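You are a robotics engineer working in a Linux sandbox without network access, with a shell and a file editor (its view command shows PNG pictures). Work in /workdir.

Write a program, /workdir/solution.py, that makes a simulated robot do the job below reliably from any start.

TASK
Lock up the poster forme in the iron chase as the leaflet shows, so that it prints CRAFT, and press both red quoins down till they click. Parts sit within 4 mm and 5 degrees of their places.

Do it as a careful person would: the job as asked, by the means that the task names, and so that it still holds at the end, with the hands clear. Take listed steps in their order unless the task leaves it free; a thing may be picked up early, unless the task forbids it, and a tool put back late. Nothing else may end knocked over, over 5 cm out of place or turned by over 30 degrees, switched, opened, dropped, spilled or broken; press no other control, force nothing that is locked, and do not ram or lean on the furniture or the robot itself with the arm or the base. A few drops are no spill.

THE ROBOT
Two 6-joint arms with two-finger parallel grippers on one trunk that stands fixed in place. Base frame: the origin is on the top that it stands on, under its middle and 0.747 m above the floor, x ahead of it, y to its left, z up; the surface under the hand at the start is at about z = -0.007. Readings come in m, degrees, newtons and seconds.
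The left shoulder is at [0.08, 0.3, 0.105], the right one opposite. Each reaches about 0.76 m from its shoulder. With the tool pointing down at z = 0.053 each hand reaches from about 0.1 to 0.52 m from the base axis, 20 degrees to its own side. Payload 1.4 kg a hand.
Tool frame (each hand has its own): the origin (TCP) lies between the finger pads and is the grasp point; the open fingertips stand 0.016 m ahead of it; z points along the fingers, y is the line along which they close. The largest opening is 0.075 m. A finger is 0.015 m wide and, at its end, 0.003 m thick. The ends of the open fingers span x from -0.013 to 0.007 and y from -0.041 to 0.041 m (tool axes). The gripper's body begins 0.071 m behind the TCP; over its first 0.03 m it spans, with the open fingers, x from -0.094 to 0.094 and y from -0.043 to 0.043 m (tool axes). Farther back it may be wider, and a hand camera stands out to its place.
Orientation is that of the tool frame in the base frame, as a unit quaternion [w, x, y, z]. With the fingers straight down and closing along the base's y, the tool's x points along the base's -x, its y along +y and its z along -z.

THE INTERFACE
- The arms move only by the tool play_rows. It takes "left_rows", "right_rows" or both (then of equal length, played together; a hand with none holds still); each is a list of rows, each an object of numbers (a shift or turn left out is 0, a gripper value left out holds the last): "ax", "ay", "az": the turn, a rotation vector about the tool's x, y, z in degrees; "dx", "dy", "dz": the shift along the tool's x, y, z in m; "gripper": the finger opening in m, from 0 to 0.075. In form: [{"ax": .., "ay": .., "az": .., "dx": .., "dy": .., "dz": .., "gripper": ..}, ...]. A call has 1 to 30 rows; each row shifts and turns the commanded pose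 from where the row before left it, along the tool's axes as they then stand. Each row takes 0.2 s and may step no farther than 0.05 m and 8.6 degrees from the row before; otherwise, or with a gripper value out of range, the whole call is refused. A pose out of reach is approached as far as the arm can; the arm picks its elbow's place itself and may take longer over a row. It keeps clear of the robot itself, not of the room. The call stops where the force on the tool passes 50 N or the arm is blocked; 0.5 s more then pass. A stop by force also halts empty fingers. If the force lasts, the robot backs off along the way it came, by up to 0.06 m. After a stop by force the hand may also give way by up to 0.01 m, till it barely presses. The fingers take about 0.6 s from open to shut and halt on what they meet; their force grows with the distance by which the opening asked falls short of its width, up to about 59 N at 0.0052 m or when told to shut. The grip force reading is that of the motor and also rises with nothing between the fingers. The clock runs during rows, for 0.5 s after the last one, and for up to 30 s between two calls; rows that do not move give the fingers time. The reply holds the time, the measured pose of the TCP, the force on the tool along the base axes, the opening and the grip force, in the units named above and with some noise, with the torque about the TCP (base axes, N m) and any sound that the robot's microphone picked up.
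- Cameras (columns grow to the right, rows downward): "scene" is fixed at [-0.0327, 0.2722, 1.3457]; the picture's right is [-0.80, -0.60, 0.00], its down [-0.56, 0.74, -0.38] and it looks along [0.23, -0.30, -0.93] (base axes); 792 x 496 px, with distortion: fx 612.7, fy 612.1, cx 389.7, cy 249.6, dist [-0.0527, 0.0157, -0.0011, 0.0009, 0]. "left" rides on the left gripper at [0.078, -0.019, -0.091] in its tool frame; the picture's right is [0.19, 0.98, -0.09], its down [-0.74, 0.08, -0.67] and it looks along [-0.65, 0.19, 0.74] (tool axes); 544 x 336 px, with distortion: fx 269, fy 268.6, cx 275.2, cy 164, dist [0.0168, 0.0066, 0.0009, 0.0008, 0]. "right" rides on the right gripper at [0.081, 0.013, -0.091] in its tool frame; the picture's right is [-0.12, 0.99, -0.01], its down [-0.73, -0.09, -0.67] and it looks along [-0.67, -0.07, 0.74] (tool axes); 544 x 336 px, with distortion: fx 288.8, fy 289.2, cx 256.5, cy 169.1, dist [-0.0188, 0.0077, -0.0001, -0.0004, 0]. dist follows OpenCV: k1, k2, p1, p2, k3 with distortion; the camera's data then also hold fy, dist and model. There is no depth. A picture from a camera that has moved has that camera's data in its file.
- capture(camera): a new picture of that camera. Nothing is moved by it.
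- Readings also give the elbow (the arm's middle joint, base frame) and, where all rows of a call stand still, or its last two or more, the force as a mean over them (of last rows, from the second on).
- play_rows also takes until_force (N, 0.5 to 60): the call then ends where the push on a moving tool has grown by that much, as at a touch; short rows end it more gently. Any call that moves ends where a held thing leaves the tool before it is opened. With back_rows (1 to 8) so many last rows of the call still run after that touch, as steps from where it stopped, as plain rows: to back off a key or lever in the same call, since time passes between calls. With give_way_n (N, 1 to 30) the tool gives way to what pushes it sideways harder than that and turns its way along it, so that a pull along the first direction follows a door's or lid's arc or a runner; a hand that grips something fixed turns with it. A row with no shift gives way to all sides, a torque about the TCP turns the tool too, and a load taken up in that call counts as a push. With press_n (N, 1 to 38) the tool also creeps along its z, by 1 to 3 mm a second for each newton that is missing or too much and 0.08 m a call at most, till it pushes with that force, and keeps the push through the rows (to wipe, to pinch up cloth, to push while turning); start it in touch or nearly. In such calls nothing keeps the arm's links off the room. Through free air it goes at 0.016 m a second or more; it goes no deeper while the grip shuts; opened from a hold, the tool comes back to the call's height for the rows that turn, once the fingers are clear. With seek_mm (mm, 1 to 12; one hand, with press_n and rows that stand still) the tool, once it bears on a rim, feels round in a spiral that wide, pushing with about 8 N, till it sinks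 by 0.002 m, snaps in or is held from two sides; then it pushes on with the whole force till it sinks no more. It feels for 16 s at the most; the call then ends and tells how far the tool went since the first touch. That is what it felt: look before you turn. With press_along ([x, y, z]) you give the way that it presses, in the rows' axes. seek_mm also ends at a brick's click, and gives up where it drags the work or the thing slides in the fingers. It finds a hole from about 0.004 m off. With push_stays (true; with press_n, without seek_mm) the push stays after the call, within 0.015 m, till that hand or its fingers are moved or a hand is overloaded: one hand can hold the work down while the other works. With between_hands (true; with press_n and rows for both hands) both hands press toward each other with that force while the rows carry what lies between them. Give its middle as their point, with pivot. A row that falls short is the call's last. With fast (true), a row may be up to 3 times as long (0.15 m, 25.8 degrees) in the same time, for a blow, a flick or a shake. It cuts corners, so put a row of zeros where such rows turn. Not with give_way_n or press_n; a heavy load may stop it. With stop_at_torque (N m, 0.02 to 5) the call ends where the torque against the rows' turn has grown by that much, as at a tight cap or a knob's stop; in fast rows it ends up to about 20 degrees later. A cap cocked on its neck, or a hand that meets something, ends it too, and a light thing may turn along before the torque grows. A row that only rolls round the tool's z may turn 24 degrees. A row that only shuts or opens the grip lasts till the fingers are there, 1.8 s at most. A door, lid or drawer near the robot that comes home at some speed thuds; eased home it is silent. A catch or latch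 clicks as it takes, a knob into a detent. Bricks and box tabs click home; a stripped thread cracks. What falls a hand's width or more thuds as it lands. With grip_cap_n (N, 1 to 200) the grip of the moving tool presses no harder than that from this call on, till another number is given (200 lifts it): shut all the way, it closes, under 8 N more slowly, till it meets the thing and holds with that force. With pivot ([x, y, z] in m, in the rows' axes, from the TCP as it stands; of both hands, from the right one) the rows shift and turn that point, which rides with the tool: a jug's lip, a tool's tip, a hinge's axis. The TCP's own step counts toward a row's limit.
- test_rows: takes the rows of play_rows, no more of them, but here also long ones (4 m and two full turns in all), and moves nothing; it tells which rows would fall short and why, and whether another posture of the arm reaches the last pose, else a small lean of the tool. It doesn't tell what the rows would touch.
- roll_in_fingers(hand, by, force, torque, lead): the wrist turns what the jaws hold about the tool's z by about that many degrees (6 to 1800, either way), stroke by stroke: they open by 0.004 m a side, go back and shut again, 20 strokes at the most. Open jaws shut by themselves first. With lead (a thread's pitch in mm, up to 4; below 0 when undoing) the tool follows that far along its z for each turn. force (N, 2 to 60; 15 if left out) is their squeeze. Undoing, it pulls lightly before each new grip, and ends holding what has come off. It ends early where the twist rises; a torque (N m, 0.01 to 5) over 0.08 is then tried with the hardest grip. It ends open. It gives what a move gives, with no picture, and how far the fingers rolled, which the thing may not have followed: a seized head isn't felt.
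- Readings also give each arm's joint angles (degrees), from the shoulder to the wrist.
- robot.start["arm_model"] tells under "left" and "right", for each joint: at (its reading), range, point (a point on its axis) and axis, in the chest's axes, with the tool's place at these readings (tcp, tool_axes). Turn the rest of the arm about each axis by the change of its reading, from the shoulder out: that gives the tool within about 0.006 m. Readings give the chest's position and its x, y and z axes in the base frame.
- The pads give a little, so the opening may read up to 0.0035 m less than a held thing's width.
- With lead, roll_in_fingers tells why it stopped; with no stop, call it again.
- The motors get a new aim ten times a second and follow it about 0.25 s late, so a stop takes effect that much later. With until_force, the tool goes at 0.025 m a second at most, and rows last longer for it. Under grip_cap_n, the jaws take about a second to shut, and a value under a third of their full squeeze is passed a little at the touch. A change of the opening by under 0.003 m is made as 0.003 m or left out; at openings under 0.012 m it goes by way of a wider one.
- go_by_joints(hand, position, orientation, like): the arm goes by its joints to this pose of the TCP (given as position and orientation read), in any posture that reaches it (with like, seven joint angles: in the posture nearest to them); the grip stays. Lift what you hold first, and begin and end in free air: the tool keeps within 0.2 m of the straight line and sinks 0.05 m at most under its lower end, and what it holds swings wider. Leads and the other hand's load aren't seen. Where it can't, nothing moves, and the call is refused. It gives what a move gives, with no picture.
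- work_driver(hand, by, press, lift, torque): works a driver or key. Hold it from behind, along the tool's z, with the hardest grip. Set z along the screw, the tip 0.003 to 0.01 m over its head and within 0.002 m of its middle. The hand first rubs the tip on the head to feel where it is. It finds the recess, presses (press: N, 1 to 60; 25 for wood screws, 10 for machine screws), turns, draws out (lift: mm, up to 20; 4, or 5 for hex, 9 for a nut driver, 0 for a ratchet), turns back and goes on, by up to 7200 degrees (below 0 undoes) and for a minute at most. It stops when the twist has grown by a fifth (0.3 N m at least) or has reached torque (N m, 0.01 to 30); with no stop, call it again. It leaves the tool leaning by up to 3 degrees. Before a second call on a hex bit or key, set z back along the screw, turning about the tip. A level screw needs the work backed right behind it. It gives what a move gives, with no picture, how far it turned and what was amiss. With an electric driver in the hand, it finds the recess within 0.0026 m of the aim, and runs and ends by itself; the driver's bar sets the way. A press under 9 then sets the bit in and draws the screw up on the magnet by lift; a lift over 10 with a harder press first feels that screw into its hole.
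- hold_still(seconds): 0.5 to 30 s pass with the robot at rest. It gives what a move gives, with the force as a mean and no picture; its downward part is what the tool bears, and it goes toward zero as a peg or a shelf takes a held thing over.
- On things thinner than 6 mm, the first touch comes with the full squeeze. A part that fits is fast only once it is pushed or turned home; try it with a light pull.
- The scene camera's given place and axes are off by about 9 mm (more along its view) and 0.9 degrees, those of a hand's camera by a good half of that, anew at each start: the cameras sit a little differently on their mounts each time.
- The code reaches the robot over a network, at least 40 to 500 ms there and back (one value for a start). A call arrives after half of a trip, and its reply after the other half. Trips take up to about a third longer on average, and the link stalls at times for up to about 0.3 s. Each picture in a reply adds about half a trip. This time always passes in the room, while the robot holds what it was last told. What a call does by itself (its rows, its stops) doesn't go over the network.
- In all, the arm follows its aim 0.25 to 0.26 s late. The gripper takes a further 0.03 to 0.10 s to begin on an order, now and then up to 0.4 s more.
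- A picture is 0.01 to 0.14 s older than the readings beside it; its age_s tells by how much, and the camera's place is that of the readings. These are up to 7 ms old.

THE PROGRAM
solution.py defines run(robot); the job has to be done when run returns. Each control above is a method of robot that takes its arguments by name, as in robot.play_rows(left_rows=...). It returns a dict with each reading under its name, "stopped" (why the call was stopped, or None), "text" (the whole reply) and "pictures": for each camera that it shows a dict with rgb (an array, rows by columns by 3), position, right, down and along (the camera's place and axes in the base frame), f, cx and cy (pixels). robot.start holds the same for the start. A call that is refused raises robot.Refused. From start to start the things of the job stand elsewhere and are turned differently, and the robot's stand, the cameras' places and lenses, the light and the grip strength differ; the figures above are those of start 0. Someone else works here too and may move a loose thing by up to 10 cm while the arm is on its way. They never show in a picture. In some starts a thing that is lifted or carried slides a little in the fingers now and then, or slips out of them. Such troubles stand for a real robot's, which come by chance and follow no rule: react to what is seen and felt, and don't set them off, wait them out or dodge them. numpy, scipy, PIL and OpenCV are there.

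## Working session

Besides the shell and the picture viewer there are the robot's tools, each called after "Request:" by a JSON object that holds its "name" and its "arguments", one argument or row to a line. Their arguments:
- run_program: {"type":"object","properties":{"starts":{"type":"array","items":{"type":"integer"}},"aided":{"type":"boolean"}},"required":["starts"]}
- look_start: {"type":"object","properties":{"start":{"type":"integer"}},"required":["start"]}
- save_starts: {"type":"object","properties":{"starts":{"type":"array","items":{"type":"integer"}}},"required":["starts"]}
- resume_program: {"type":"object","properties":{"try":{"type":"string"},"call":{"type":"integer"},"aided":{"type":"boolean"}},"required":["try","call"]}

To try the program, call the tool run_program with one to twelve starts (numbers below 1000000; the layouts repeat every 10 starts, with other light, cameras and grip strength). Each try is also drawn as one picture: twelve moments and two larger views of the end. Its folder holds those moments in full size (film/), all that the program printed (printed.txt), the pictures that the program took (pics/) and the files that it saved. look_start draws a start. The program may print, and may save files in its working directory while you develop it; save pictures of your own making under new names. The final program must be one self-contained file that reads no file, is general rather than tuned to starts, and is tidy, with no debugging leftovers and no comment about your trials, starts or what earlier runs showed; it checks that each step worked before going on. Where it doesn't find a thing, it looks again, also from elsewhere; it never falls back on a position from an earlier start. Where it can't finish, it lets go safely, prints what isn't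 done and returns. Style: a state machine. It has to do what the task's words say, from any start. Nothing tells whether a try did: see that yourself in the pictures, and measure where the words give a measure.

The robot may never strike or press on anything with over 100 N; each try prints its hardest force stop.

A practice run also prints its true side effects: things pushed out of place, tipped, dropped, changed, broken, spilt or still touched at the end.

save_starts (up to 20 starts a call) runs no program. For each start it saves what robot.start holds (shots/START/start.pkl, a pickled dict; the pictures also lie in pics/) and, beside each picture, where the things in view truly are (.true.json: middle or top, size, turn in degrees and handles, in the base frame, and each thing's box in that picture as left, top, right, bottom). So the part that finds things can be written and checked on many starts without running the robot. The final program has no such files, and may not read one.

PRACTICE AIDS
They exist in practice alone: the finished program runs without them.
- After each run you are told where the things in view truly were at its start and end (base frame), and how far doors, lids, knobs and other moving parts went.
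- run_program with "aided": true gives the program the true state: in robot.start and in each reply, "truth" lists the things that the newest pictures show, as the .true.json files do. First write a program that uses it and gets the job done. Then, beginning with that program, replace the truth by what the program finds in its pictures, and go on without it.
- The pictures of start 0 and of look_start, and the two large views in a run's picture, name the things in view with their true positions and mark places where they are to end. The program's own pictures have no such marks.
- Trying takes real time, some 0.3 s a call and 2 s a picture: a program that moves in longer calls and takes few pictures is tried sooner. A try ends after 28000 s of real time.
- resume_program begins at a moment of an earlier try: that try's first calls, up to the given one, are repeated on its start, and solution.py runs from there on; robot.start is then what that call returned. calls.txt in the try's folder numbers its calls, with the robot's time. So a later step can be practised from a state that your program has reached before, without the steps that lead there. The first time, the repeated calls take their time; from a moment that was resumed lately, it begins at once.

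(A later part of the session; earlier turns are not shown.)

```bash
cd /workdir && ls && wc -l src/*.py && cat build.sh
```

```text
an.py
build.sh
ch0.py
cov.py
dv.py
e1.py
e2.py
e9.py
ed.py
em.py
em2.py
em3.py
fg.py
fr.pkl
fr.py
fr2.py
fr3.py
fr4.py
fr5.py
inj.py
k0.py
lg.sh
lib.py
lt.py
mkres.sh
mont.py
ms.py
o1.txt
o2.txt
pics
rc.py
runs
sh.py
shots
solution.py
src
src_017
src_019
src_020
src_024
src_025
st.py
start0
sv.py
t1.py
t10.py
t11.py
t12.py
t13.py
t14.py
t15.py
t16.py
t17.py
t18.py
t19.py
t2.py
t20.py
t21.py
t22.py
t23.py
t24.py
t25.py
t26.py
t27.py
t28.py
t29.py
t3.py
t4.py
t5.py
t6.py
t7.py
t8.py
t9.py
v
x1.py
   166 src/a_geo.py
   155 src/b_shapes.py
   316 src/c_vision.py
   570 src/d_world.py
    22 src/dev.py
   220 src/e_plan.py
   189 src/f_arm.py
   476 src/g_job.py
    88 src/kin.py
   102 src/z_dev.py
  2304 total
#!/bin/bash
# ./build.sh -> lib.py + solution.py with dev wrapper;  ./build.sh final -> clean solution.py
cd /workdir; cat src/[a-h]_*.py > lib.py
if [ "$1" = final ]; then cp lib.py solution.py; else cat lib.py src/z_dev.py > solution.py; fi
```

```bash
cd /workdir && cat src/g_job.py | sed -n 1,420p
```

```text
# ------------------------------------------------------------------- the job

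Place = namedtuple('Place', 'name kind u v yaw')
Loss = namedtuple('Loss', 'kind spot views')
# The forme in the leaflet's order: millimetres from the middle of the chase, v toward its head.
# Type prints mirrored, so CRAFT is set from right to left.
FORME = [Place('head strip', 'long strip', -19.1, 57.5, 0),
         *(Place('letter ' + k, k, u, 23.5, 0) for k, u in zip('TFARC', (-85.4, -56.9, -24, 12.3, 45.2))),
         Place('arrow', 'arrow', -19.1, -14.6, 0),
         Place('foot strip', 'long strip', -19.1, -35.8, 0), Place('side strip', 'short strip', 70.2, 10.9, 90),
         Place('side quoin', 'short quoin', 89.7, 10.9, 90), Place('foot quoin', 'long quoin', -19.1, -55.5, 0)]
QUOINS = FORME[-2:]
SWEEP = np.radians([[-100, -25, 92, 74, 62, 105], [-72, -5, 74, 74, 62, 105], [-45, -25, 92, 74, 62, 105],
                    [-20, -5, 74, 74, 62, 105], [5, -25, 92, 74, 62, 105], [25, -5, 74, 74, 62, 105],
                    [42, -25, 100, 74, 70, 105], [70, 0, 70, 74, 120, -105], [40, -35, 105, 74, 112, -105],
                    [-5, -5, 76, 74, 118, -105], [-45, -35, 105, 74, 112, -105]])
State = enum.Enum('State', 'WAKE SURVEY CHOOSE SEARCH PICK RELAY RIGHT SET SNUG PRESS CHECK RECOVER UNLOAD LEAVE DONE')
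# How often a state may be entered for one place of the forme.
PATIENCE = {State.SURVEY: 4, State.CHOOSE: 40, State.SEARCH: 12, State.PICK: 10, State.PRESS: 4, State.CHECK: 4, State.RECOVER: 12}


class Job:
    """The state machine. Each state is the method of its name, which returns the next state."""

    def __init__(self, robot):
        self.robot, self.world = robot, World(robot.start)
        self.planner = Planner(self.world)
        self.arms = {hand: Arm(robot, hand, self.world, self.planner) for hand in SIDE}
        self.arm = self.place = self.part = self.grasp = self.spot = self.end = self.lost = None
        self.tries, self.clicked, self.confirmed, self.fallen, self.gauged = Counter(), set(), set(), set(), set()

    def run(self):
        state = State.WAKE
        after_setback = {State.WAKE: State.SURVEY, State.SURVEY: State.SURVEY, State.UNLOAD: State.LEAVE, State.LEAVE: State.DONE}
        while state != State.DONE:
            try:
                state = getattr(self, state.name.lower())()
            except (Setback, self.robot.Refused) as trouble:
                print(f'{state.name}: {trouble}')
                state = after_setback.get(state, State.RECOVER)
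            self.tries[state, self.place] += 1
            if self.tries[state, self.place] > PATIENCE.get(state, np.inf):
                state = State.UNLOAD

    # What is where

    @property
    def chase(self):
        return self.world.all('chase')[0]

    @property
    def load(self):
        return self.arm and self.arm.load

    def seat(self, place):
        return frame(rz(place.yaw * DEG), np.array([place.u * MM, place.v * MM, FLOOR]) * self.world.scale)

    def offset(self, body, place):
        """How far a part in the chase is from a place: (shift, turn)."""
        turn = wrap(yaw_of(body.pose) - place.yaw * DEG, np.pi if place.kind in PLAIN else 2 * np.pi)
        return body.pose[:3, 3] - self.seat(place)[:3, 3], turn

    def occupant(self, place):
        for body in self.world.all(place.kind):
            if isinstance(body.parent, Body):
                away, turn = self.offset(body, place)
                if np.linalg.norm(away) < 16 * MM and abs(turn) < 15 * DEG:
                    return body
        return None

    def slack(self, place):
        """How far the part at this place has yet to be pushed, and which way: (distance, heading)."""
        away, turn = self.offset(self.occupant(place), place)
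        headings = np.radians([place.yaw, place.yaw + 180] if place in QUOINS else [180, 90])
        distance, heading = max((-away @ rz(heading)[:, 0], heading) for heading in headings)
        return max(distance, abs(turn) * 0.04), heading

    def loose_place(self):
        """The outermost place whose part is not up to its neighbours. Inner parts are given more leeway."""
        filled = list(itertools.takewhile(self.occupant, FORME))
        for place in reversed(filled):
            pushes = self.tries[State.SNUG, place]
            leeway = 1.3 + 0.15 * pushes if place in QUOINS else (1.2 if place is filled[-1] else 2.5) + 0.5 * pushes
            locked = place in self.clicked or self.clicked and place not in QUOINS
            if not locked and self.slack(place)[0] > leeway * MM and pushes < 7:
                return place
        return None

    def berth(self, seat, hold, beside, ahead):
        """The tool pose that sets a part down near its seat, with these gaps beside the fingers and across them."""
        across = np.abs((seat @ hold)[:2, 1]).round()
        u, v = across * beside + (1 - across) * ahead
        return self.chase.pose @ (shift(z=3.5 * MM) if self.place in QUOINS else shift(u, -v)) @ seat @ hold

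    # Moving and looking

    def park(self):
        if self.arm:
            self.arm.travel(self.world.tool(self.arm.hand, PARK, 0))
            self.arm = None

    def use(self, hand):
        if self.arm is not self.arms[hand]:
            self.park()
        self.arm = self.arms[hand]
        return self.arm

    def reaches(self, grasp, pose):
        around = [shift(x * MM, y * MM, -2 * MM) @ pose for x, y in oblong(7, 7)]
        return self.use(grasp.hand).way_to(shift(z=HOVER) @ pose, grasp.gape, around) is not None

    def first_in_reach(self, options, aim, ignore=()):
        rated = [option for option in self.planner.rated(options, aim, ignore) if not self.load or option.hand == self.arm.hand]
        for option in sorted(varied(rated, 2), key=lambda option: option.cost + 0.7 * (self.arms[option.hand] is not self.arm))[:14]:
            if self.reaches(option, aim(option)):
                return option
        raise Setback('neither hand reaches there')

    def overlook(self, spot):
        """Takes a picture of the spot from well above it, each time from a new side."""
        lookout = self.first_in_reach(self.planner.lookouts(spot, 0.5 * bool(self.load)), lambda option: option.hold)
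        self.use(lookout.hand).travel(lookout.hold, 0)
        self.planner.failures.append((lookout.hand, lookout.hold))
        return self.arm.look()

    def observe(self, subject, view=None):
        """Measures the part in hand, the subject and what else a picture shows well."""
        world, view = self.world, view or self.arm.look()
        world.doubt(subject, 1.5 * MM, 1.5 * MM / subject.shape.size.max())
        if self.load:
            world.doubt(self.load, 0.5 * MM, 0.01)
        matches = {body: world.measure(view, body, 12 * MM) for body in dict.fromkeys([self.load or subject, subject])}
        if not matches[subject] and subject is not self.load:
            raise self.lose(subject)
        for body in world.things:
            if body not in matches and body.kind not in SPARE_LETTERS and world.expect(view, body)[0].pose[2, 3] < 0.35:
                matches[body] = world.measure(view, body, 6 * MM * (body.parent is not None))
        return matches

    def lose(self, body):
        self.lost = Loss(body.kind, (self.arm.pose @ body.pose if body.parent in SIDE else self.world.place_of(body))[:3, 3] * (1, 1, 0), [])
        if body.parent:
            self.fallen.add(body.kind)
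        if body.kind != 'chase':
            self.world.things.remove(body)
        return Setback(f'the {body.kind} is not where it was')

    def lower_to(self, spot):
        arm, part = self.arm, self.load
        arm.travel(shift(z=HOVER) @ spot @ inv(part.pose))
        self.observe(part)
        arm.slide(shift(z=8 * MM) @ spot @ inv(part.pose), within=2 * MM)
        with contextlib.suppress(Setback):
            arm.slide(spot @ inv(part.pose), 0.004, 2 * MM)

    def let_go(self, parent):
        arm, part = self.arm, self.load
        pose = (inv(parent.pose) if parent else np.eye(4)) @ arm.pose @ part.pose
        self.world.put(part, parent, flat(pose, FLOOR * self.world.scale if parent else 0), 2 * MM, 0.03)
        arm.grip(self.grasp.width + RELEASE)
        arm.lift()

    def see_settled(self, part):
        """Checks by sight that a part that has just been moved lies flat in the chase."""
        if not self.observe(self.chase).get(part) and not self.observe(self.chase, self.overlook(self.chase.pose[:3, 3])).get(part):
            raise self.lose(part)

    # States

    def wake(self):
        """Draws both hands back and up, and finds how their cameras sit."""
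        for hand, arm in self.arms.items():
            near = frame(DOWN, SHOULDER[hand] + (0.24, 0, 0.04))
            arm.drive([np.minimum(inverse(hand, near), np.radians([180, 180, 180, 75, 180, 180])), PARK * (0, 1, 1, 1, 1, 1), SWEEP[4]])
            views = []
            for opening in (0.075, 0.05, 0.025, 0):
                arm.grip(opening)
                views.append(arm.look())
            self.world.fit_hand(views)
            arm.drive([PARK])
        return State.SURVEY

    def survey(self):
        """Sweeps both cameras over the table and the chase, a little differently each time, and maps it."""
        self.park()
        world, count = self.world, sum(n for (state, _), n in self.tries.items() if state == State.SURVEY)
        postures = SWEEP + np.radians([(7, 0, -9)[count % 3], 0, 0, 0, 0, 0])
        views = [view for arm in self.arms.values() for view in arm.sweep(postures)]
        if not follow_chase(world, views):
            raise Setback('the chase is not in sight')
        for hand, arm in self.arms.items():
            views += arm.sweep([self.planner.vantage(hand, self.chase.pose[:3, 3], 0.48 * (-1) ** count)])
        if not map_table(world, views):
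            raise Setback('only one hand has found the chase')
        self.planner.set_obstacles(carve(world, views))
        return State.CHOOSE

    def choose(self):
        """Goes through the leaflet and takes up the first thing that is not done."""
        if self.load:
            return self.plan_delivery()
        for state, self.place in [(State.SNUG, self.loose_place()),
                                  (State.PICK, next((place for place in FORME if not self.occupant(place)), None)),
                                  (State.PRESS, next((place for place in QUOINS if place not in self.clicked), None))]:
            if self.place:
                return self.plan_fetch() if state == State.PICK else state
        return State.CHECK

    def routes(self, part, start, firsts, direct=True):
        """Ways to bring a part to its place, if need be by way of a spot on the table: (grasp, part, spot, end)."""
        planner, routes, aims = self.planner, [], []
        if part.topples:
            return self.rightings(part, start, firsts)
        for turn in (0, np.pi)[:1 + (part.kind in PLAIN)]:
            def aim(grasp, seat=self.seat(self.place) @ frame(rz(turn))):
                return shift(z=2 * MM) @ self.berth(seat, grasp.hold, 8 * MM, 3 * MM)
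            routes += [(grasp, part, None, aim(grasp)) for grasp in varied(planner.rated(firsts, aim, [part])) if direct]
            aims.append(aim)
        if min((route[0].cost for route in routes), default=np.inf) > min((g.cost for g in firsts), default=np.inf) + 4:
            seconds = varied([grasp for aim in aims for grasp in planner.rated(planner.grasps(part), aim, [part])])
            relays = planner.relays(part, start, varied(firsts), seconds, self.chase.pose) if seconds else ()
            routes += [(grasp._replace(cost=grasp.cost + 2), part, spot, spot @ grasp.hold) for grasp, spot in relays]
        return sorted(routes, key=lambda route: route[0].cost)

    def rightings(self, part, start, firsts):
        """Routes that tip a toppled part back over or, failing that, lay it down for a better grasp."""
        planner, stance, routes = self.planner, self.planner.tipped(part), []
        leans = [(grasp, np.pi - tilt_of(stance @ grasp.hold)) for grasp in firsts]
        able = [grasp._replace(cost=grasp.cost + (lean / (20 * DEG)) ** 2) for grasp, lean in leans if lean < 59 * DEG]
        seconds = varied([grasp._replace(hand=hand) for hand in SIDE for grasp in planner.grasps(part)], 1)
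        for grasps, pose, extra in [(able, stance, 0), (firsts, np.eye(4), 25)]:
            relays = planner.relays(part, start, varied(grasps), seconds, self.chase.pose, pose)
            routes += [(grasp._replace(cost=grasp.cost + extra), part, spot, spot @ grasp.hold) for grasp, spot in relays]
        return sorted(routes, key=lambda route: route[0].cost)

    def needs_gauging(self, part):
        """A strip looks the same on its side, so after a fall only its width between the fingers tells."""
        return 'strip' in part.kind and part.kind in self.fallen and part not in self.gauged

    def delivery(self):
        return State.SET if self.spot is None else State.RIGHT if tilt_of(self.spot) > DEG else State.RELAY

    def plan_fetch(self):
        """Chooses a part for the place, first of all one that lies astray in the chase, and a route for it."""
        world, taken, routes = self.world, [self.occupant(place) for place in FORME], []
        parts = [body for body in world.all(self.place.kind) if body not in taken]
        if not parts:
            return State.SURVEY
        for part in [body for body in parts if not gap_to(world, self.chase, world.place_of(body)[:3, 3])] or parts:
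            start = world.place_of(part)
            grasps = [g._replace(cost=g.cost + 20 * (self.needs_gauging(part) and not is_square(g))) for g in self.planner.grasps(part)]
            routes += self.routes(part, start, self.planner.rated(grasps, lambda g: start @ g.approach, [part], True))
        for self.grasp, self.part, self.spot, self.end in sorted(routes, key=lambda route: route[0].cost)[:25]:
            if self.reaches(self.grasp, world.place_of(self.part) @ self.grasp.approach) and self.reaches(self.grasp, self.end):
                return State.PICK
        raise Setback(f'no way to fetch the {self.place.name}')

    def plan_delivery(self):
        """Finds a way on for the part in hand. If it would not go in twice, it is laid down to be taken anew."""
        held = self.grasp._replace(hold=inv(self.load.pose), cost=0)
        for self.grasp, self.part, self.spot, self.end in self.routes(self.load, self.arm.pose, [held], self.tries[State.SET, self.place] < 3):
            if self.reaches(self.grasp, self.end):
                return self.delivery()
            self.planner.failures.append((self.arm.hand, self.end))
        raise Setback(f'no way on with the {self.place.name}')

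    def search(self):
        """Looks for a lost thing from three sides round where it was, and then all over the table."""
        world, (kind, spot, views) = self.world, self.lost
        self.lost = self.lost if len(views) < 2 else None
        view, count = self.overlook(spot), len(world.all(kind))
        views.append(view)
        world.doubt(self.chase, 2 * MM, 0.01)
        found = world.measure(view, self.chase, 10 * MM) or follow_chase(world, [view])
        if kind != 'chase':
            for body in world.lying():
                if body.kind not in SPARE_LETTERS and body is not self.chase:
                    world.measure(view, body, 10 * MM)
            if kind not in self.fallen:
                discover(world, [view])
            fall = len(views) > 1 and len(world.all(kind)) == count and find_fallen(world, views, kind, spot)
            if fall:
                add_fallen(world, kind, fall)
            found = len(world.all(kind)) > count
        if found:
            self.lost = None
            return State.CHOOSE
        return State.SEARCH if self.lost else State.CHOOSE if self.load else State.SURVEY

    def pick(self):
        """Closes in on the part, looking twice, grips it and lifts it."""
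        world, part, grasp, arm = self.world, self.part, self.grasp, self.use(self.grasp.hand)
        arm.travel(shift(z=HOVER) @ world.place_of(part) @ grasp.approach, grasp.gape)
        view = arm.look()
        self.observe(part, view)
        if not reads_true(world, view, part):
            raise self.lose(part)
        arm.slide(shift(z=20 * MM) @ world.place_of(part) @ grasp.approach, within=3 * MM)
        self.observe(part)
        arm.slide(world.place_of(part) @ grasp.approach, 0.006, 1.5 * MM)
        pose = inv(arm.pose) @ world.place_of(part)
        arm.grip(0)
        if not -4.5 * MM < arm.opening - grasp.width < 2.5 * MM:
            arm.grip(grasp.gape)
            raise Setback(f'the fingers did not close on the {part.kind}')
        world.put(part, arm.hand, squared(pose, part.shape.size[2] * world.scale), 1.5 * MM, 0.01)
        self.tries[State.SET, self.place] = self.tries[State.SNUG, self.place] = 0
        arm.lift()
        if self.needs_gauging(part) and is_square(grasp):
            self.gauged.add(part)
            if arm.opening < grasp.width - 0.95 * MM:
                part.topples = 1
                return State.CHOOSE
        return self.delivery()

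    def relay(self):
        """Lays the part on a free spot, from where it can be taken in another way."""
        self.lower_to(self.spot)
        self.let_go(None)
        self.observe(self.part)
        return State.CHOOSE

    def right(self):
        """Stands a toppled part on its edge, and draws the hand away to the side to which it is to fall."""
        arm, axis = self.arm, self.spot[:3, self.part.shape.long_axis]
        away = np.cross(axis, (0, 0, 1))
        self.lower_to(self.spot)
        self.lose(self.part)
        arm.grip(self.grasp.width + RELEASE)
        arm.slide(shift(*away * np.sign(away @ self.spot[:3, 2]) * 15 * MM) @ arm.pose, 0.004)
        arm.lift()
        return State.SEARCH

    def set(self):
        """Lowers the part into the chase with room all round, and slides it up to its neighbours."""
        arm, part, seat, heard = self.arm, self.part, self.seat(self.place), self.arm.clicks
        if (self.end @ part.pose)[:3, 0] @ (self.chase.pose @ seat)[:3, 0] < 0:
            seat = seat @ frame(rz(np.pi))

        def aim(height, beside=11 * MM, ahead=5 * MM):
            return shift(z=height) @ self.berth(seat, inv(part.pose), beside, ahead)

        above = 17 * MM if self.place in QUOINS else TYPE_HIGH
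        arm.travel(aim(HOVER))
        self.observe(self.chase)
        arm.slide(aim(above), within=2 * MM)
        if not self.observe(self.chase)[part]:
            self.world.doubt(part, 6 * MM, 0.2)
            raise Setback(f'the {part.kind} has shifted in the fingers')
        arm.slide(aim(above - 2 * MM), within=1 * MM)
        arm.slide(aim(2 * MM), 0.005, 2 * MM)
        if self.place not in QUOINS:
            self.observe(self.chase)
            arm.slide(aim(0.5 * MM, 7.5 * MM, 0), 0.003, 1 * MM)
        self.let_go(self.chase)
        if self.place in QUOINS:
            part.pose = shift(z=1 * MM) @ part.pose
            self.clicked.update([self.place] * (arm.clicks > heard))
        self.see_settled(part)
        return State.CHOOSE

    def snug(self):
        """Pushes the part up to its place with shut fingers, low down where there is room for them."""
        world, part, heading = self.world, self.occupant(self.place), frame(rz(self.slack(self.place)[1]))
        length, _, height = np.abs(inv(heading) @ self.seat(self.place))[:3, :3] @ part.shape.size * world.scale
        now, due = (apply(inv(heading), pose[:3, 3]) for pose in (part.pose, self.seat(self.place)))
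        options, beyond = [], 1.5 * MM * (self.place not in QUOINS)
        for behind, level, cost in [(4.5 * MM, 6 * MM, 0), (2 * MM, 8 * MM, 0), (4.5 * MM, (height + 12 * MM) / 2 - MM, 3)]:
            start, end = (heading @ shift(x - length / 2, now[1], due[2] + level) for x in (now[0] - behind, due[0] + beyond))
            options += self.planner.pokes(start, end, height - level + 2 * MM, cost)
        poke = self.first_in_reach(options, lambda option: self.chase.pose @ option.approach)
        if poke.cost > 25:
            raise Setback(f'no room to push the {self.place.name}')
        arm = self.use(poke.hand)
        arm.travel(shift(z=30 * MM) @ self.chase.pose @ poke.approach, 0)
        self.observe(self.chase)
        if self.slack(self.place)[0] < 1.2 * MM:
            return State.CHOOSE
        arm.slide(shift(z=20 * MM) @ self.chase.pose @ poke.approach, within=1.5 * MM)
        arm.slide(self.chase.pose @ poke.approach, 0.005, 1.5 * MM)
        for body in world.on(self.chase):
            world.doubt(body, 0.7 * MM, 0.01)
        world.put(part, self.chase, heading @ shift(due[0] - now[0]) @ inv(heading) @ part.pose, 2 * MM, 0.04)
        arm.slide(self.chase.pose @ poke.hold, 0.003, 1.5 * MM)
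        arm.slide(shift(*(self.chase.pose @ heading)[:3, :3] @ (-4 * MM, 0, 2 * MM)) @ arm.pose)
        arm.lift()
        self.see_settled(part)
        return State.CHOOSE

    def press(self):
        """Stands both fingertips on a quoin and presses it down, harder and harder, until it clicks."""
        quoin = self.occupant(self.place)

        def top(height):
            return self.chase.pose @ flat(quoin.pose, (FLOOR + quoin.shape.size[2]) * self.world.scale + height)

        across = frame(rz(np.pi / 2))
        options = [poke._replace(width=9 * MM, gape=9 * MM) for poke in self.planner.pokes(across, across, 0)]
        poke = self.first_in_reach(options, lambda option: top(5 * MM) @ option.hold)
        arm = self.use(poke.hand)
        arm.travel(top(30 * MM) @ poke.hold, poke.gape)
        self.observe(self.chase)
        if self.loose_place():
            return State.CHOOSE
        heard = arm.clicks
        arm.slide(top(6 * MM) @ poke.hold, 0.005, 1 * MM)
        arm.slide(top(-2 * MM) @ poke.hold, 0.003)
        if arm.clicks > heard or arm.bear_down((10, 18, 26, 32, 38, 38)):
            self.clicked.add(self.place)
        self.world.put(quoin, self.chase, flat(quoin.pose, FLOOR * self.world.scale), 1.5 * MM, 0.02)
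        arm.lift()
        if self.place not in self.clicked:
            self.tries[State.SNUG, self.place] = 0
            self.see_settled(quoin)
            raise Setback(f'the {self.place.name} did not click')
        return State.CHOOSE

    def check(self):
```

```bash
cd /workdir && cat src/g_job.py | sed -n 420,480p; cat src/f_arm.py; cat src/z_dev.py
```

```text
    def check(self):
        """Looks at the forme from above, until every part has been seen in its place."""
        matches = self.observe(self.chase, self.overlook(self.chase.pose[:3, 3]))
        for place in FORME:
            part = self.occupant(place)
            if matches.get(part):
                away, turn = self.offset(part, place)
                self.confirmed.update([place] * bool(np.linalg.norm(away) < 4 * MM and abs(turn) < 5 * DEG))
        return State.LEAVE if len(self.confirmed) == len(FORME) else State.CHECK

    def recover(self):
        """Brings the hand clear after a setback, and notes not to do it the same way again."""
        arm = self.arm
        if arm:
            if not self.lost:
                self.planner.failures.append((arm.hand, arm.goal))
            if arm.load and arm.opening < self.grasp.width - 5 * MM:
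                raise self.lose(arm.load)
            if arm.pose[2, 3] < 0.06:
                arm.lift()
        return State.SEARCH if self.lost else State.CHOOSE

    def unload(self):
        """Sets down what is still in hand, where the job can't be finished."""
        if self.load:
            self.arm.touch_down()
            self.let_go(None)
        return State.LEAVE

    def leave(self):
        undone = [f'the {place.name} is not ' + ('checked' if self.occupant(place) else 'set') for place in FORME if place not in self.confirmed]
        undone += [f'the {place.name} has not clicked' for place in QUOINS if place not in self.clicked]
        print('Not done: ' + ', '.join(undone) if undone else 'The forme is locked up.')
        self.park()
        return State.DONE


def squared(pose, height):
    """The pose in tool axes that a part takes when the pads close on it: centred, and turned to face them."""
    pose = pose @ frame(rz(wrap(np.arctan2(pose[1, 1], pose[1, 0]), np.pi / 2)))
    return shift(y=-apply(pose, (0, 0, height - 5 * MM))[1]) @ pose


def is_square(grasp):
    return abs(grasp.hold[2, 1]) < 0.1


def varied(grasps, count=3):
    """The best few grasps for each hand and each way round."""
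    groups = {}
    for grasp in sorted(grasps, key=lambda g: g.cost):
        groups.setdefault((grasp.hand, *grasp.hold[:3, 1].round()), []).append(grasp)
    return [grasp for group in groups.values() for grasp in group[:count]]


def run(robot):
    Job(robot).run()


# ---------------------------------------------------------------------- arms

ROW_KEYS = ('ax', 'ay', 'az', 'dx', 'dy', 'dz')
ROW_UNITS, ROW_RESOLUTION = np.repeat([DEG, 1], 3), np.repeat([0.01 * DEG, 0.1 * MM], 3)
WIDEST = 0.075


class Setback(Exception):
    """A step did not go as planned."""


class Arm:
    """One arm, moved to true poses over the table in spite of its errors and its friction."""

    def __init__(self, robot, hand, world, planner):
        self.robot, self.hand, self.world, self.planner = robot, hand, world, planner
        self.joints, self.sway = joint_reading(robot.start, hand), np.zeros(6)
        self.lag = np.outer((-1, 1), np.radians([.25, .5, .55, .33, .33, .33]))
        self.clicks, self.goal = 0, np.eye(4)
        self.absorb(robot.start)
        self.anchor()

    @property
    def pose(self):
        return self.world.tool(self.hand, self.joints, self.sway)

    @property
    def load(self):
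        return next(iter(self.world.on(self.hand)), None)

    def absorb(self, reply):
        joints = inverse(self.hand, tool_reading(reply, self.hand))
        self.sway = np.clip(self.sway + (joints - self.joints) / (0.3 * DEG), -1, 1)
        self.joints, self.opening, self.force = joints, reply[self.hand + '_opening'], reply[self.hand + '_wrist_force']
        self.clicks += any(sound in reply.get('heard', '') for sound in ('click', 'snap'))

    def anchor(self):
        """Commands the pose that the arm is in, which ends any push and makes the command known again."""
        self.command = forward(self.hand, self.joints)
        x, y, z, w = Rotation.from_matrix(self.command[:3, :3]).as_quat().tolist()
        with contextlib.suppress(self.robot.Refused):
            self.absorb(self.robot.go_by_joints(hand=self.hand, position=self.command[:3, 3].tolist(), orientation=[w, x, y, z],
                                                like=np.insert(np.degrees(self.joints), 2, 0).tolist()))

    def timed(self, postures, pace):
        """The commanded pose after each row on a way through these joint angles, easing in and out."""
        knots = np.vstack([inverse(self.hand, self.command), postures])
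        poses = forward(self.hand, knots)
        steps = np.array([step_of(T) for T in inv(poses[:-1]) @ poses[1:]])
        lengths = np.max([np.linalg.norm(steps[:, 3:], axis=1) / pace, np.linalg.norm(steps[:, :3], axis=1) / (6 * DEG),
                          np.abs(np.diff(knots, axis=0)).max(1) / (6 * DEG)], 0)
        marks = np.r_[0, np.cumsum(lengths + 1e-6)]
        count = int(np.ceil(marks[-1])) + (2 if marks[-1] > 1 else 0)
        speeds = np.minimum(np.minimum(np.arange(1, count + 1) * 0.5, np.arange(count, 0, -1) ** 2 * 0.13), 1)
        times = np.cumsum(speeds) / speeds.sum() * marks[-1]
        return forward(self.hand, np.array([np.interp(times, marks, column) for column in knots.T]).T)

    def rows(self, poses, opening=None):
        """The rows that lead through these poses, each making up for the rounding of those before it."""
        rows, command = [], self.command
        for pose in poses:
            step = np.rint(step_of(inv(command) @ pose) / ROW_RESOLUTION) * ROW_RESOLUTION
            rows.append(dict(zip(ROW_KEYS, (step / ROW_UNITS).tolist())))
            command = command @ motion(step)
        if opening is not None and not self.load:
            rows[0]['gripper'] = float(min(opening, WIDEST))
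        return rows

    def send(self, rows, **options):
        reply = self.robot.play_rows(**{self.hand + '_rows': rows}, **options)
        self.absorb(reply)
        return reply

    def play(self, rows):
        """Plays the rows, and tells whether the arm was let follow them to the end."""
        reply = self.send(rows)
        for row in rows:
            self.command = self.command @ motion([row.get(key, 0) for key in ROW_KEYS] * ROW_UNITS)
        followed = not (reply['stopped'] or 'out of reach' in reply['text'])
        if not followed:
            self.anchor()
        if reply['stopped']:
            raise Setback(f"the {self.hand} arm stopped: {reply['stopped']}")
        return followed

    def drive(self, postures, pace=0.035, opening=None):
        """Commands these joint angles, learns how far the joints lag, and tells whether the arm moved freely."""
        before, poses = self.joints, self.timed(postures, pace)
        for k in range(0, len(poses), 29):
            if not self.play(self.rows(poses[k:k + 29], opening) + [{}]):
                return False
        trail = postures[-1] - self.joints
        if np.abs(trail).max() > 1.7 * DEG or np.linalg.norm(self.force) > 6:
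            self.anchor()
            return False
        if np.linalg.norm(self.force) < 3:
            sure = (np.abs(self.joints - before) > 0.15 * DEG) & (np.abs(self.sway) > 0.5)
            side = (self.sway > 0).astype(int)[sure]
            self.lag[side, sure] += 0.15 * np.clip(trail[sure] - self.lag[side, sure], -0.4 * DEG, 0.4 * DEG)
        return True

    def readings_for(self, poses):
        """The joint readings along a way through these true poses, and each joint's sense of motion."""
        true = inverse(self.hand, inv(self.world.stand(self.hand)) @ np.array([self.pose, *poses]))
        sway = np.array(list(itertools.accumulate(np.diff(true, axis=0) / (0.15 * DEG),
                                                  lambda a, b: np.clip(a + b, -1, 1), initial=self.sway)))
        return (true - self.world.joint_error(self.hand, true, sway))[1:], sway[1:]

    def commands_for(self, poses):
        joints, sway = self.readings_for(poses)
        return joints + self.lag.mean(0) + sway * np.diff(self.lag, axis=0) / 2

    def allows(self, way, then, opening):
        poses = self.timed(self.commands_for(way), 0.04)
        poses = [*poses[np.unique(np.linspace(0, len(poses) - 1, 30 - len(then)).round().astype(int))],
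                 *forward(self.hand, self.commands_for(then))]
        return 'short' not in self.robot.test_rows(**{self.hand + '_rows': self.rows(poses, opening)})['text']

    def way_to(self, goal, opening, then=()):
        """A clear way to the goal, from which the arm can go on through `then`; None if there is none."""
        ways = self.planner.paths(self.hand, self.pose, goal, max(opening or 0, self.opening), self.load)
        return next((way for way in itertools.islice(ways, 3 if then else 7) if self.allows(way, [goal, *then], opening)), None)

    def travel(self, goal, opening=None):
        self.goal, way = goal, self.way_to(goal, opening)
        if way is None:
            raise Setback(f'the {self.hand} arm has no clear way')
        self.drive(self.commands_for(way), 0.025 if self.load else 0.035, opening)
        if self.miss(goal) > 20 * MM:
            raise Setback(f'the {self.hand} arm did not get there')

    def miss(self, goal):
        step = step_of(inv(goal) @ self.pose)
        return np.hypot(np.linalg.norm(step[3:]), 0.06 * np.linalg.norm(step[:3]))

    def slide(self, goal, pace=0.01, within=np.inf):
        """Goes straight to the goal, then corrects until the tool is `within` reach of it."""
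        start, self.goal = self.pose, goal
        step = step_of(inv(start) @ goal)
        checks = not self.drive(self.commands_for([start @ motion(step * t) for t in (0.05, 0.3, 0.6, 1)]), pace)
        for _ in range(6):
            if self.miss(goal) < within or checks > 1:
                break
            trail = inverse(self.hand, self.command) - self.joints
            fresh, error = self.commands_for([goal])[0], self.readings_for([goal])[0][0] - self.joints
            urged = np.clip(self.joints + trail + 0.8 * error, fresh - 0.4 * DEG, fresh + 0.4 * DEG)
            checks += not self.drive([np.where(error * trail > 0, urged, fresh)], 0.002)
        if self.miss(goal) > within + 4 * MM:
            self.anchor()
            raise Setback(f'the {self.hand} hand is held up')

    def bear_down(self, forces):
        """Pushes down with one force after the other, and tells whether something clicked. Stops if the fingers skid."""
        heard, start = self.clicks, self.pose
        for force in forces:
            reply = self.send([{}] * 8, press_n=force, press_along=(-self.pose[2, :3]).tolist(), push_stays=True)
            if self.clicks > heard or reply['stopped'] or np.linalg.norm((self.pose - start)[:2, 3]) > 3.5 * MM:
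                break
        self.anchor()
        return self.clicks > heard

    def touch_down(self):
        down = dict(zip(ROW_KEYS[3:], (-self.pose[2, :3] * self.pose[2, 3] / 30).tolist()))
        self.send([down] * 30, until_force=6)
        self.anchor()

    def lift(self, height=HOVER):
        self.slide(shift(z=height) @ self.pose, 0.012)

    def grip(self, opening):
        self.play([{'gripper': float(min(opening, WIDEST))}, {}, {}])

    def look(self):
        data = self.robot.capture(camera=self.hand)['pictures'][self.hand]
        joints = inverse(self.hand, camera_reading(data) @ inv(self.world.given_mount[self.hand]))
        view = View(self.hand, joints, self.sway, self.opening, Picture(data, self.world.gains[self.hand]))
        self.world.attend(view)
        return view

    def sweep(self, postures):
        """Takes a picture in each of these high postures, and parks."""
        views = []
        for posture in postures:
            self.drive([posture], opening=0)
            views.append(self.look())
        self.drive([PARK])
        return views


# ================================================================= DEV ONLY
import pickle, io, time, traceback, os
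LOG = []; CALLS = [0]; JOB = []; SNAPS = []; TRUTH = {}; NOW = [0]
def L(*a): LOG.append(f'[{CALLS[0]} {NOW[0]:.0f}s] ' + ' '.join(str(x) for x in a))
def mm(v): return '(' + ' '.join(f'{x*1000:.1f}' for x in v) + ')'
def dg(v): return '<' + ' '.join(f'{x/DEG:.1f}' for x in np.atleast_1d(v)) + '>'
class Pk(pickle.Pickler):
    def persistent_id(self, o):
        if isinstance(o, type) and globals().get(o.__name__) is o and o.__name__ in ('World', 'Body', 'Grasp', 'Place', 'Job', 'Arm', 'Planner', 'State', 'Loss'): return o.__name__
        if isinstance(o, View): return 'big'
        if isinstance(o, Shape): return 'S' + [k for k in SHAPES if SHAPES[k] is o][0]
        if isinstance(o, Spy): return 'robot'
        if isinstance(o, np.ndarray) and o.size > 80000: return 'big'
def dumps(o):
    b = io.BytesIO(); Pk(b).dump(o); return b.getvalue()
class Spy:
    def __init__(s, r): s.r = r; s.start = r.start; s.Refused = r.Refused; s.last = None; s.rec = []
    def __getattr__(s, n):
        def f(**k):
            CALLS[0] += 1
            try: r = getattr(s.r, n)(**k)
            except s.Refused as e: L('REFUSED', n, e); raise
            NOW[0] = r.get('time', NOW[0])
            if n == 'capture':
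                s.last = r
                for t in r.get('truth', []): TRUTH[t['name']] = [u for u in r['truth'] if u['name'] == t['name']]
            r2 = {a: b for a, b in r.items() if a not in ('pictures', 'truth')}
            s.rec.append((CALLS[0], n, k, r2))
            extra = {a: b for a, b in r2.items() if a not in s.start and a not in ('stopped', 'text', 'stops so far') and 'joints allow' not in a and 'mean force' not in a}
            if r.get('stopped') or (extra and n != 'test_rows' and n != 'capture') or (n == 'test_rows' and 'short' in r['text']): L('  !', n, r.get('stopped'), extra)
            if 'press_n' in k or 'until_force' in k:
                h = 'left' if 'left_rows' in k else 'right'; L('  press', k.get('press_n'), mm(r[h + '_position']), r[h + '_wrist_force'])
            return r
        return f
def wrap_method(cls, name, after=None, before=None):
    old = getattr(cls, name)
    def new(self, *a, **k):
        b = before(self, *a, **k) if before else None
        r = old(self, *a, **k)
        if after: after(self, r, b, *a, **k)
        return r
    setattr(cls, name, new)
def a_look(arm, view, b):
    d = dict(arm.robot.last['pictures'][arm.hand]); d['rgb'] = cv2.imencode('.png', d['rgb'])[1].tobytes()
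    SNAPS.append(dict(call=CALLS[0], job=dumps(JOB[0]), view=tuple(view[:4]), data=d, truth=arm.robot.last.get('truth')))
    L(f'  look #{len(SNAPS)-1}', arm.hand, mm(arm.pose[:3, 3]), dg(arm.joints))
wrap_method(Arm, 'look', a_look)
def a_measure(w, m, b, view, body, *a, **k):
    if JOB[0].arm and w.in_sight(view, body) >= 0.2:
        s = step_of(inv(b) @ w.expect(view, body)[0].pose)
        L('     ', body.kind, 'held' if body.parent in SIDE else 'in' if body.parent else '', f'sup {m.support:.2f} n {m.count} mis {m.misfit:.2f} res {m.residue:.2f} d {mm(s[3:])} {dg(s[:3])}' if m else f'NONE sight {w.in_sight(view, body):.2f}')
wrap_method(World, 'measure', a_measure, lambda w, view, body, *a, **k: w.expect(view, body)[0].pose)
def a_slide(arm, r, b, goal, pace=0, within=np.inf, *a, **k):
    L(f'  slide n={CALLS[0]-b} miss {arm.miss(goal)*1000:.1f}/{within*1000:.1f}', mm(arm.pose[:3, 3] - goal[:3, 3]), 'z', mm(goal[2:3, 3]), 'F', arm.force)
wrap_method(Arm, 'slide', a_slide, lambda *a, **k: CALLS[0])
wrap_method(Arm, 'travel', lambda arm, r, b, goal, *a, **k: L('  travel', arm.hand, mm(goal[:3, 3]), 'err', mm(arm.pose[:3, 3] - goal[:3, 3])))
wrap_method(Arm, 'grip', lambda arm, r, b, o: L('  grip', mm([o, arm.opening])))
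HEIGHTS = []
wrap_method(Planner, 'set_obstacles', lambda p, r, b, h: HEIGHTS.append((len(SNAPS), h.astype('f2'))))
def true_offset(job, place):
    ch = TRUTH.get('iron chase')
    key = {'arrow': 'arrow', 'long strip': 'long furn', 'short strip': 'short furn', 'long quoin': 'long wedge', 'short quoin': 'short wedge'}.get(place.kind, f' {place.kind.lower()} letter')
    ts = [t for n in TRUTH if key in n for t in TRUTH[n]]
    if not ch or not ts: return ''
    C = frame(rz(ch[0]['yaw'] * DEG), ch[0]['centre'])
    d = [(apply(inv(C), t['centre'])[:2] - job.seat(place)[:2, 3], t) for t in ts]
    e, t = min(d, key=lambda x: np.linalg.norm(x[0]))
    return f"true {mm(e)} {wrap(t['yaw']-ch[0]['yaw'],90):.0f} z{(t['foot_top_z'][0]-ch[0]['foot_top_z'][0])*1000:.0f} t{t['tilt']}"
def status(job, places):
    return '; '.join(f'{p.name} {mm(job.offset(job.occupant(p), p)[0])}{dg(job.offset(job.occupant(p), p)[1])} {true_offset(job, p)}' for p in places if p and job.occupant(p))
for _s in State:
    if _s != State.DONE:
        def _b(job, n=_s.name):
            if n != 'CHOOSE': L(n, job.place.name if job.place else '', f'cpu {time.process_time():.0f}')
            if n == 'PICK': L('  grasp', job.grasp.hand, f'w {job.grasp.width*1000:.1f} cost {job.grasp.cost:.1f} tilt {180-tilt_of(job.grasp.approach)/DEG:.0f}', 'at', mm(job.world.place_of(job.part)[:3, 3]), 'relay ' + mm(job.spot[:2, 3]) if job.spot is not None else '')
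        def _a(job, r, b, n=_s.name):
            if n in ('SET', 'SNUG', 'PRESS'): L('  =>', status(job, [job.place]))
            if n in ('SURVEY',): L('  => scale', round(job.world.scale, 4), [(b.kind, mm(b.pose[:2, 3])) for b in job.world.on(None)])
        wrap_method(Job, _s.name.lower(), _a, _b)
def true_of(kind):
    key = {'arrow': 'arrow', 'long strip': 'long furn', 'short strip': 'short furn', 'long quoin': 'long wedge', 'short quoin': 'short wedge'}.get(kind, f' {kind.lower()} letter')
    return ' | '.join(f"{mm(t['centre'])} yaw {t['yaw']} tilt {t['tilt']} z {mm(t['foot_top_z'])}" for n in TRUTH if key in n for t in TRUTH[n])
_ff = find_fallen
def find_fallen(world, views, kind, spot):
    f = _ff(world, views, kind, spot)
    L('FALL', kind, f and f'score {f.score:.2f} topples {f.topples} {mm(f.pose[:3, 3])} yaw {yaw_of(f.pose)/DEG:.0f} tilt {tilt_of(f.pose)/DEG:.0f}', 'TRUE', true_of(kind))
    return f
_print = print
def print(*a): L('PRINT', *a); _print(f'[{CALLS[0]}]', *a)
def make_job(spy): return Job(spy)
def go(job): job.run()
def run(robot):
    spy = Spy(robot); job = make_job(spy); JOB.append(job)
    try: go(job)
    except Exception: L(traceback.format_exc()); print(traceback.format_exc()[-250:])
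    finally:
        L('END', status(job, FORME))
        _print(f'calls {CALLS[0]} looks {len(SNAPS)} t {NOW[0]:.0f} cpu {time.process_time():.0f} scale {job.world.scale:.3f} clicked {len(job.clicked)}')
        open('log.txt', 'w').write('\n'.join(LOG) + '\n')
        pickle.dump(dict(snaps=SNAPS, heights=HEIGHTS, rec=spy.rec), open('snaps.pkl', 'wb'))
```

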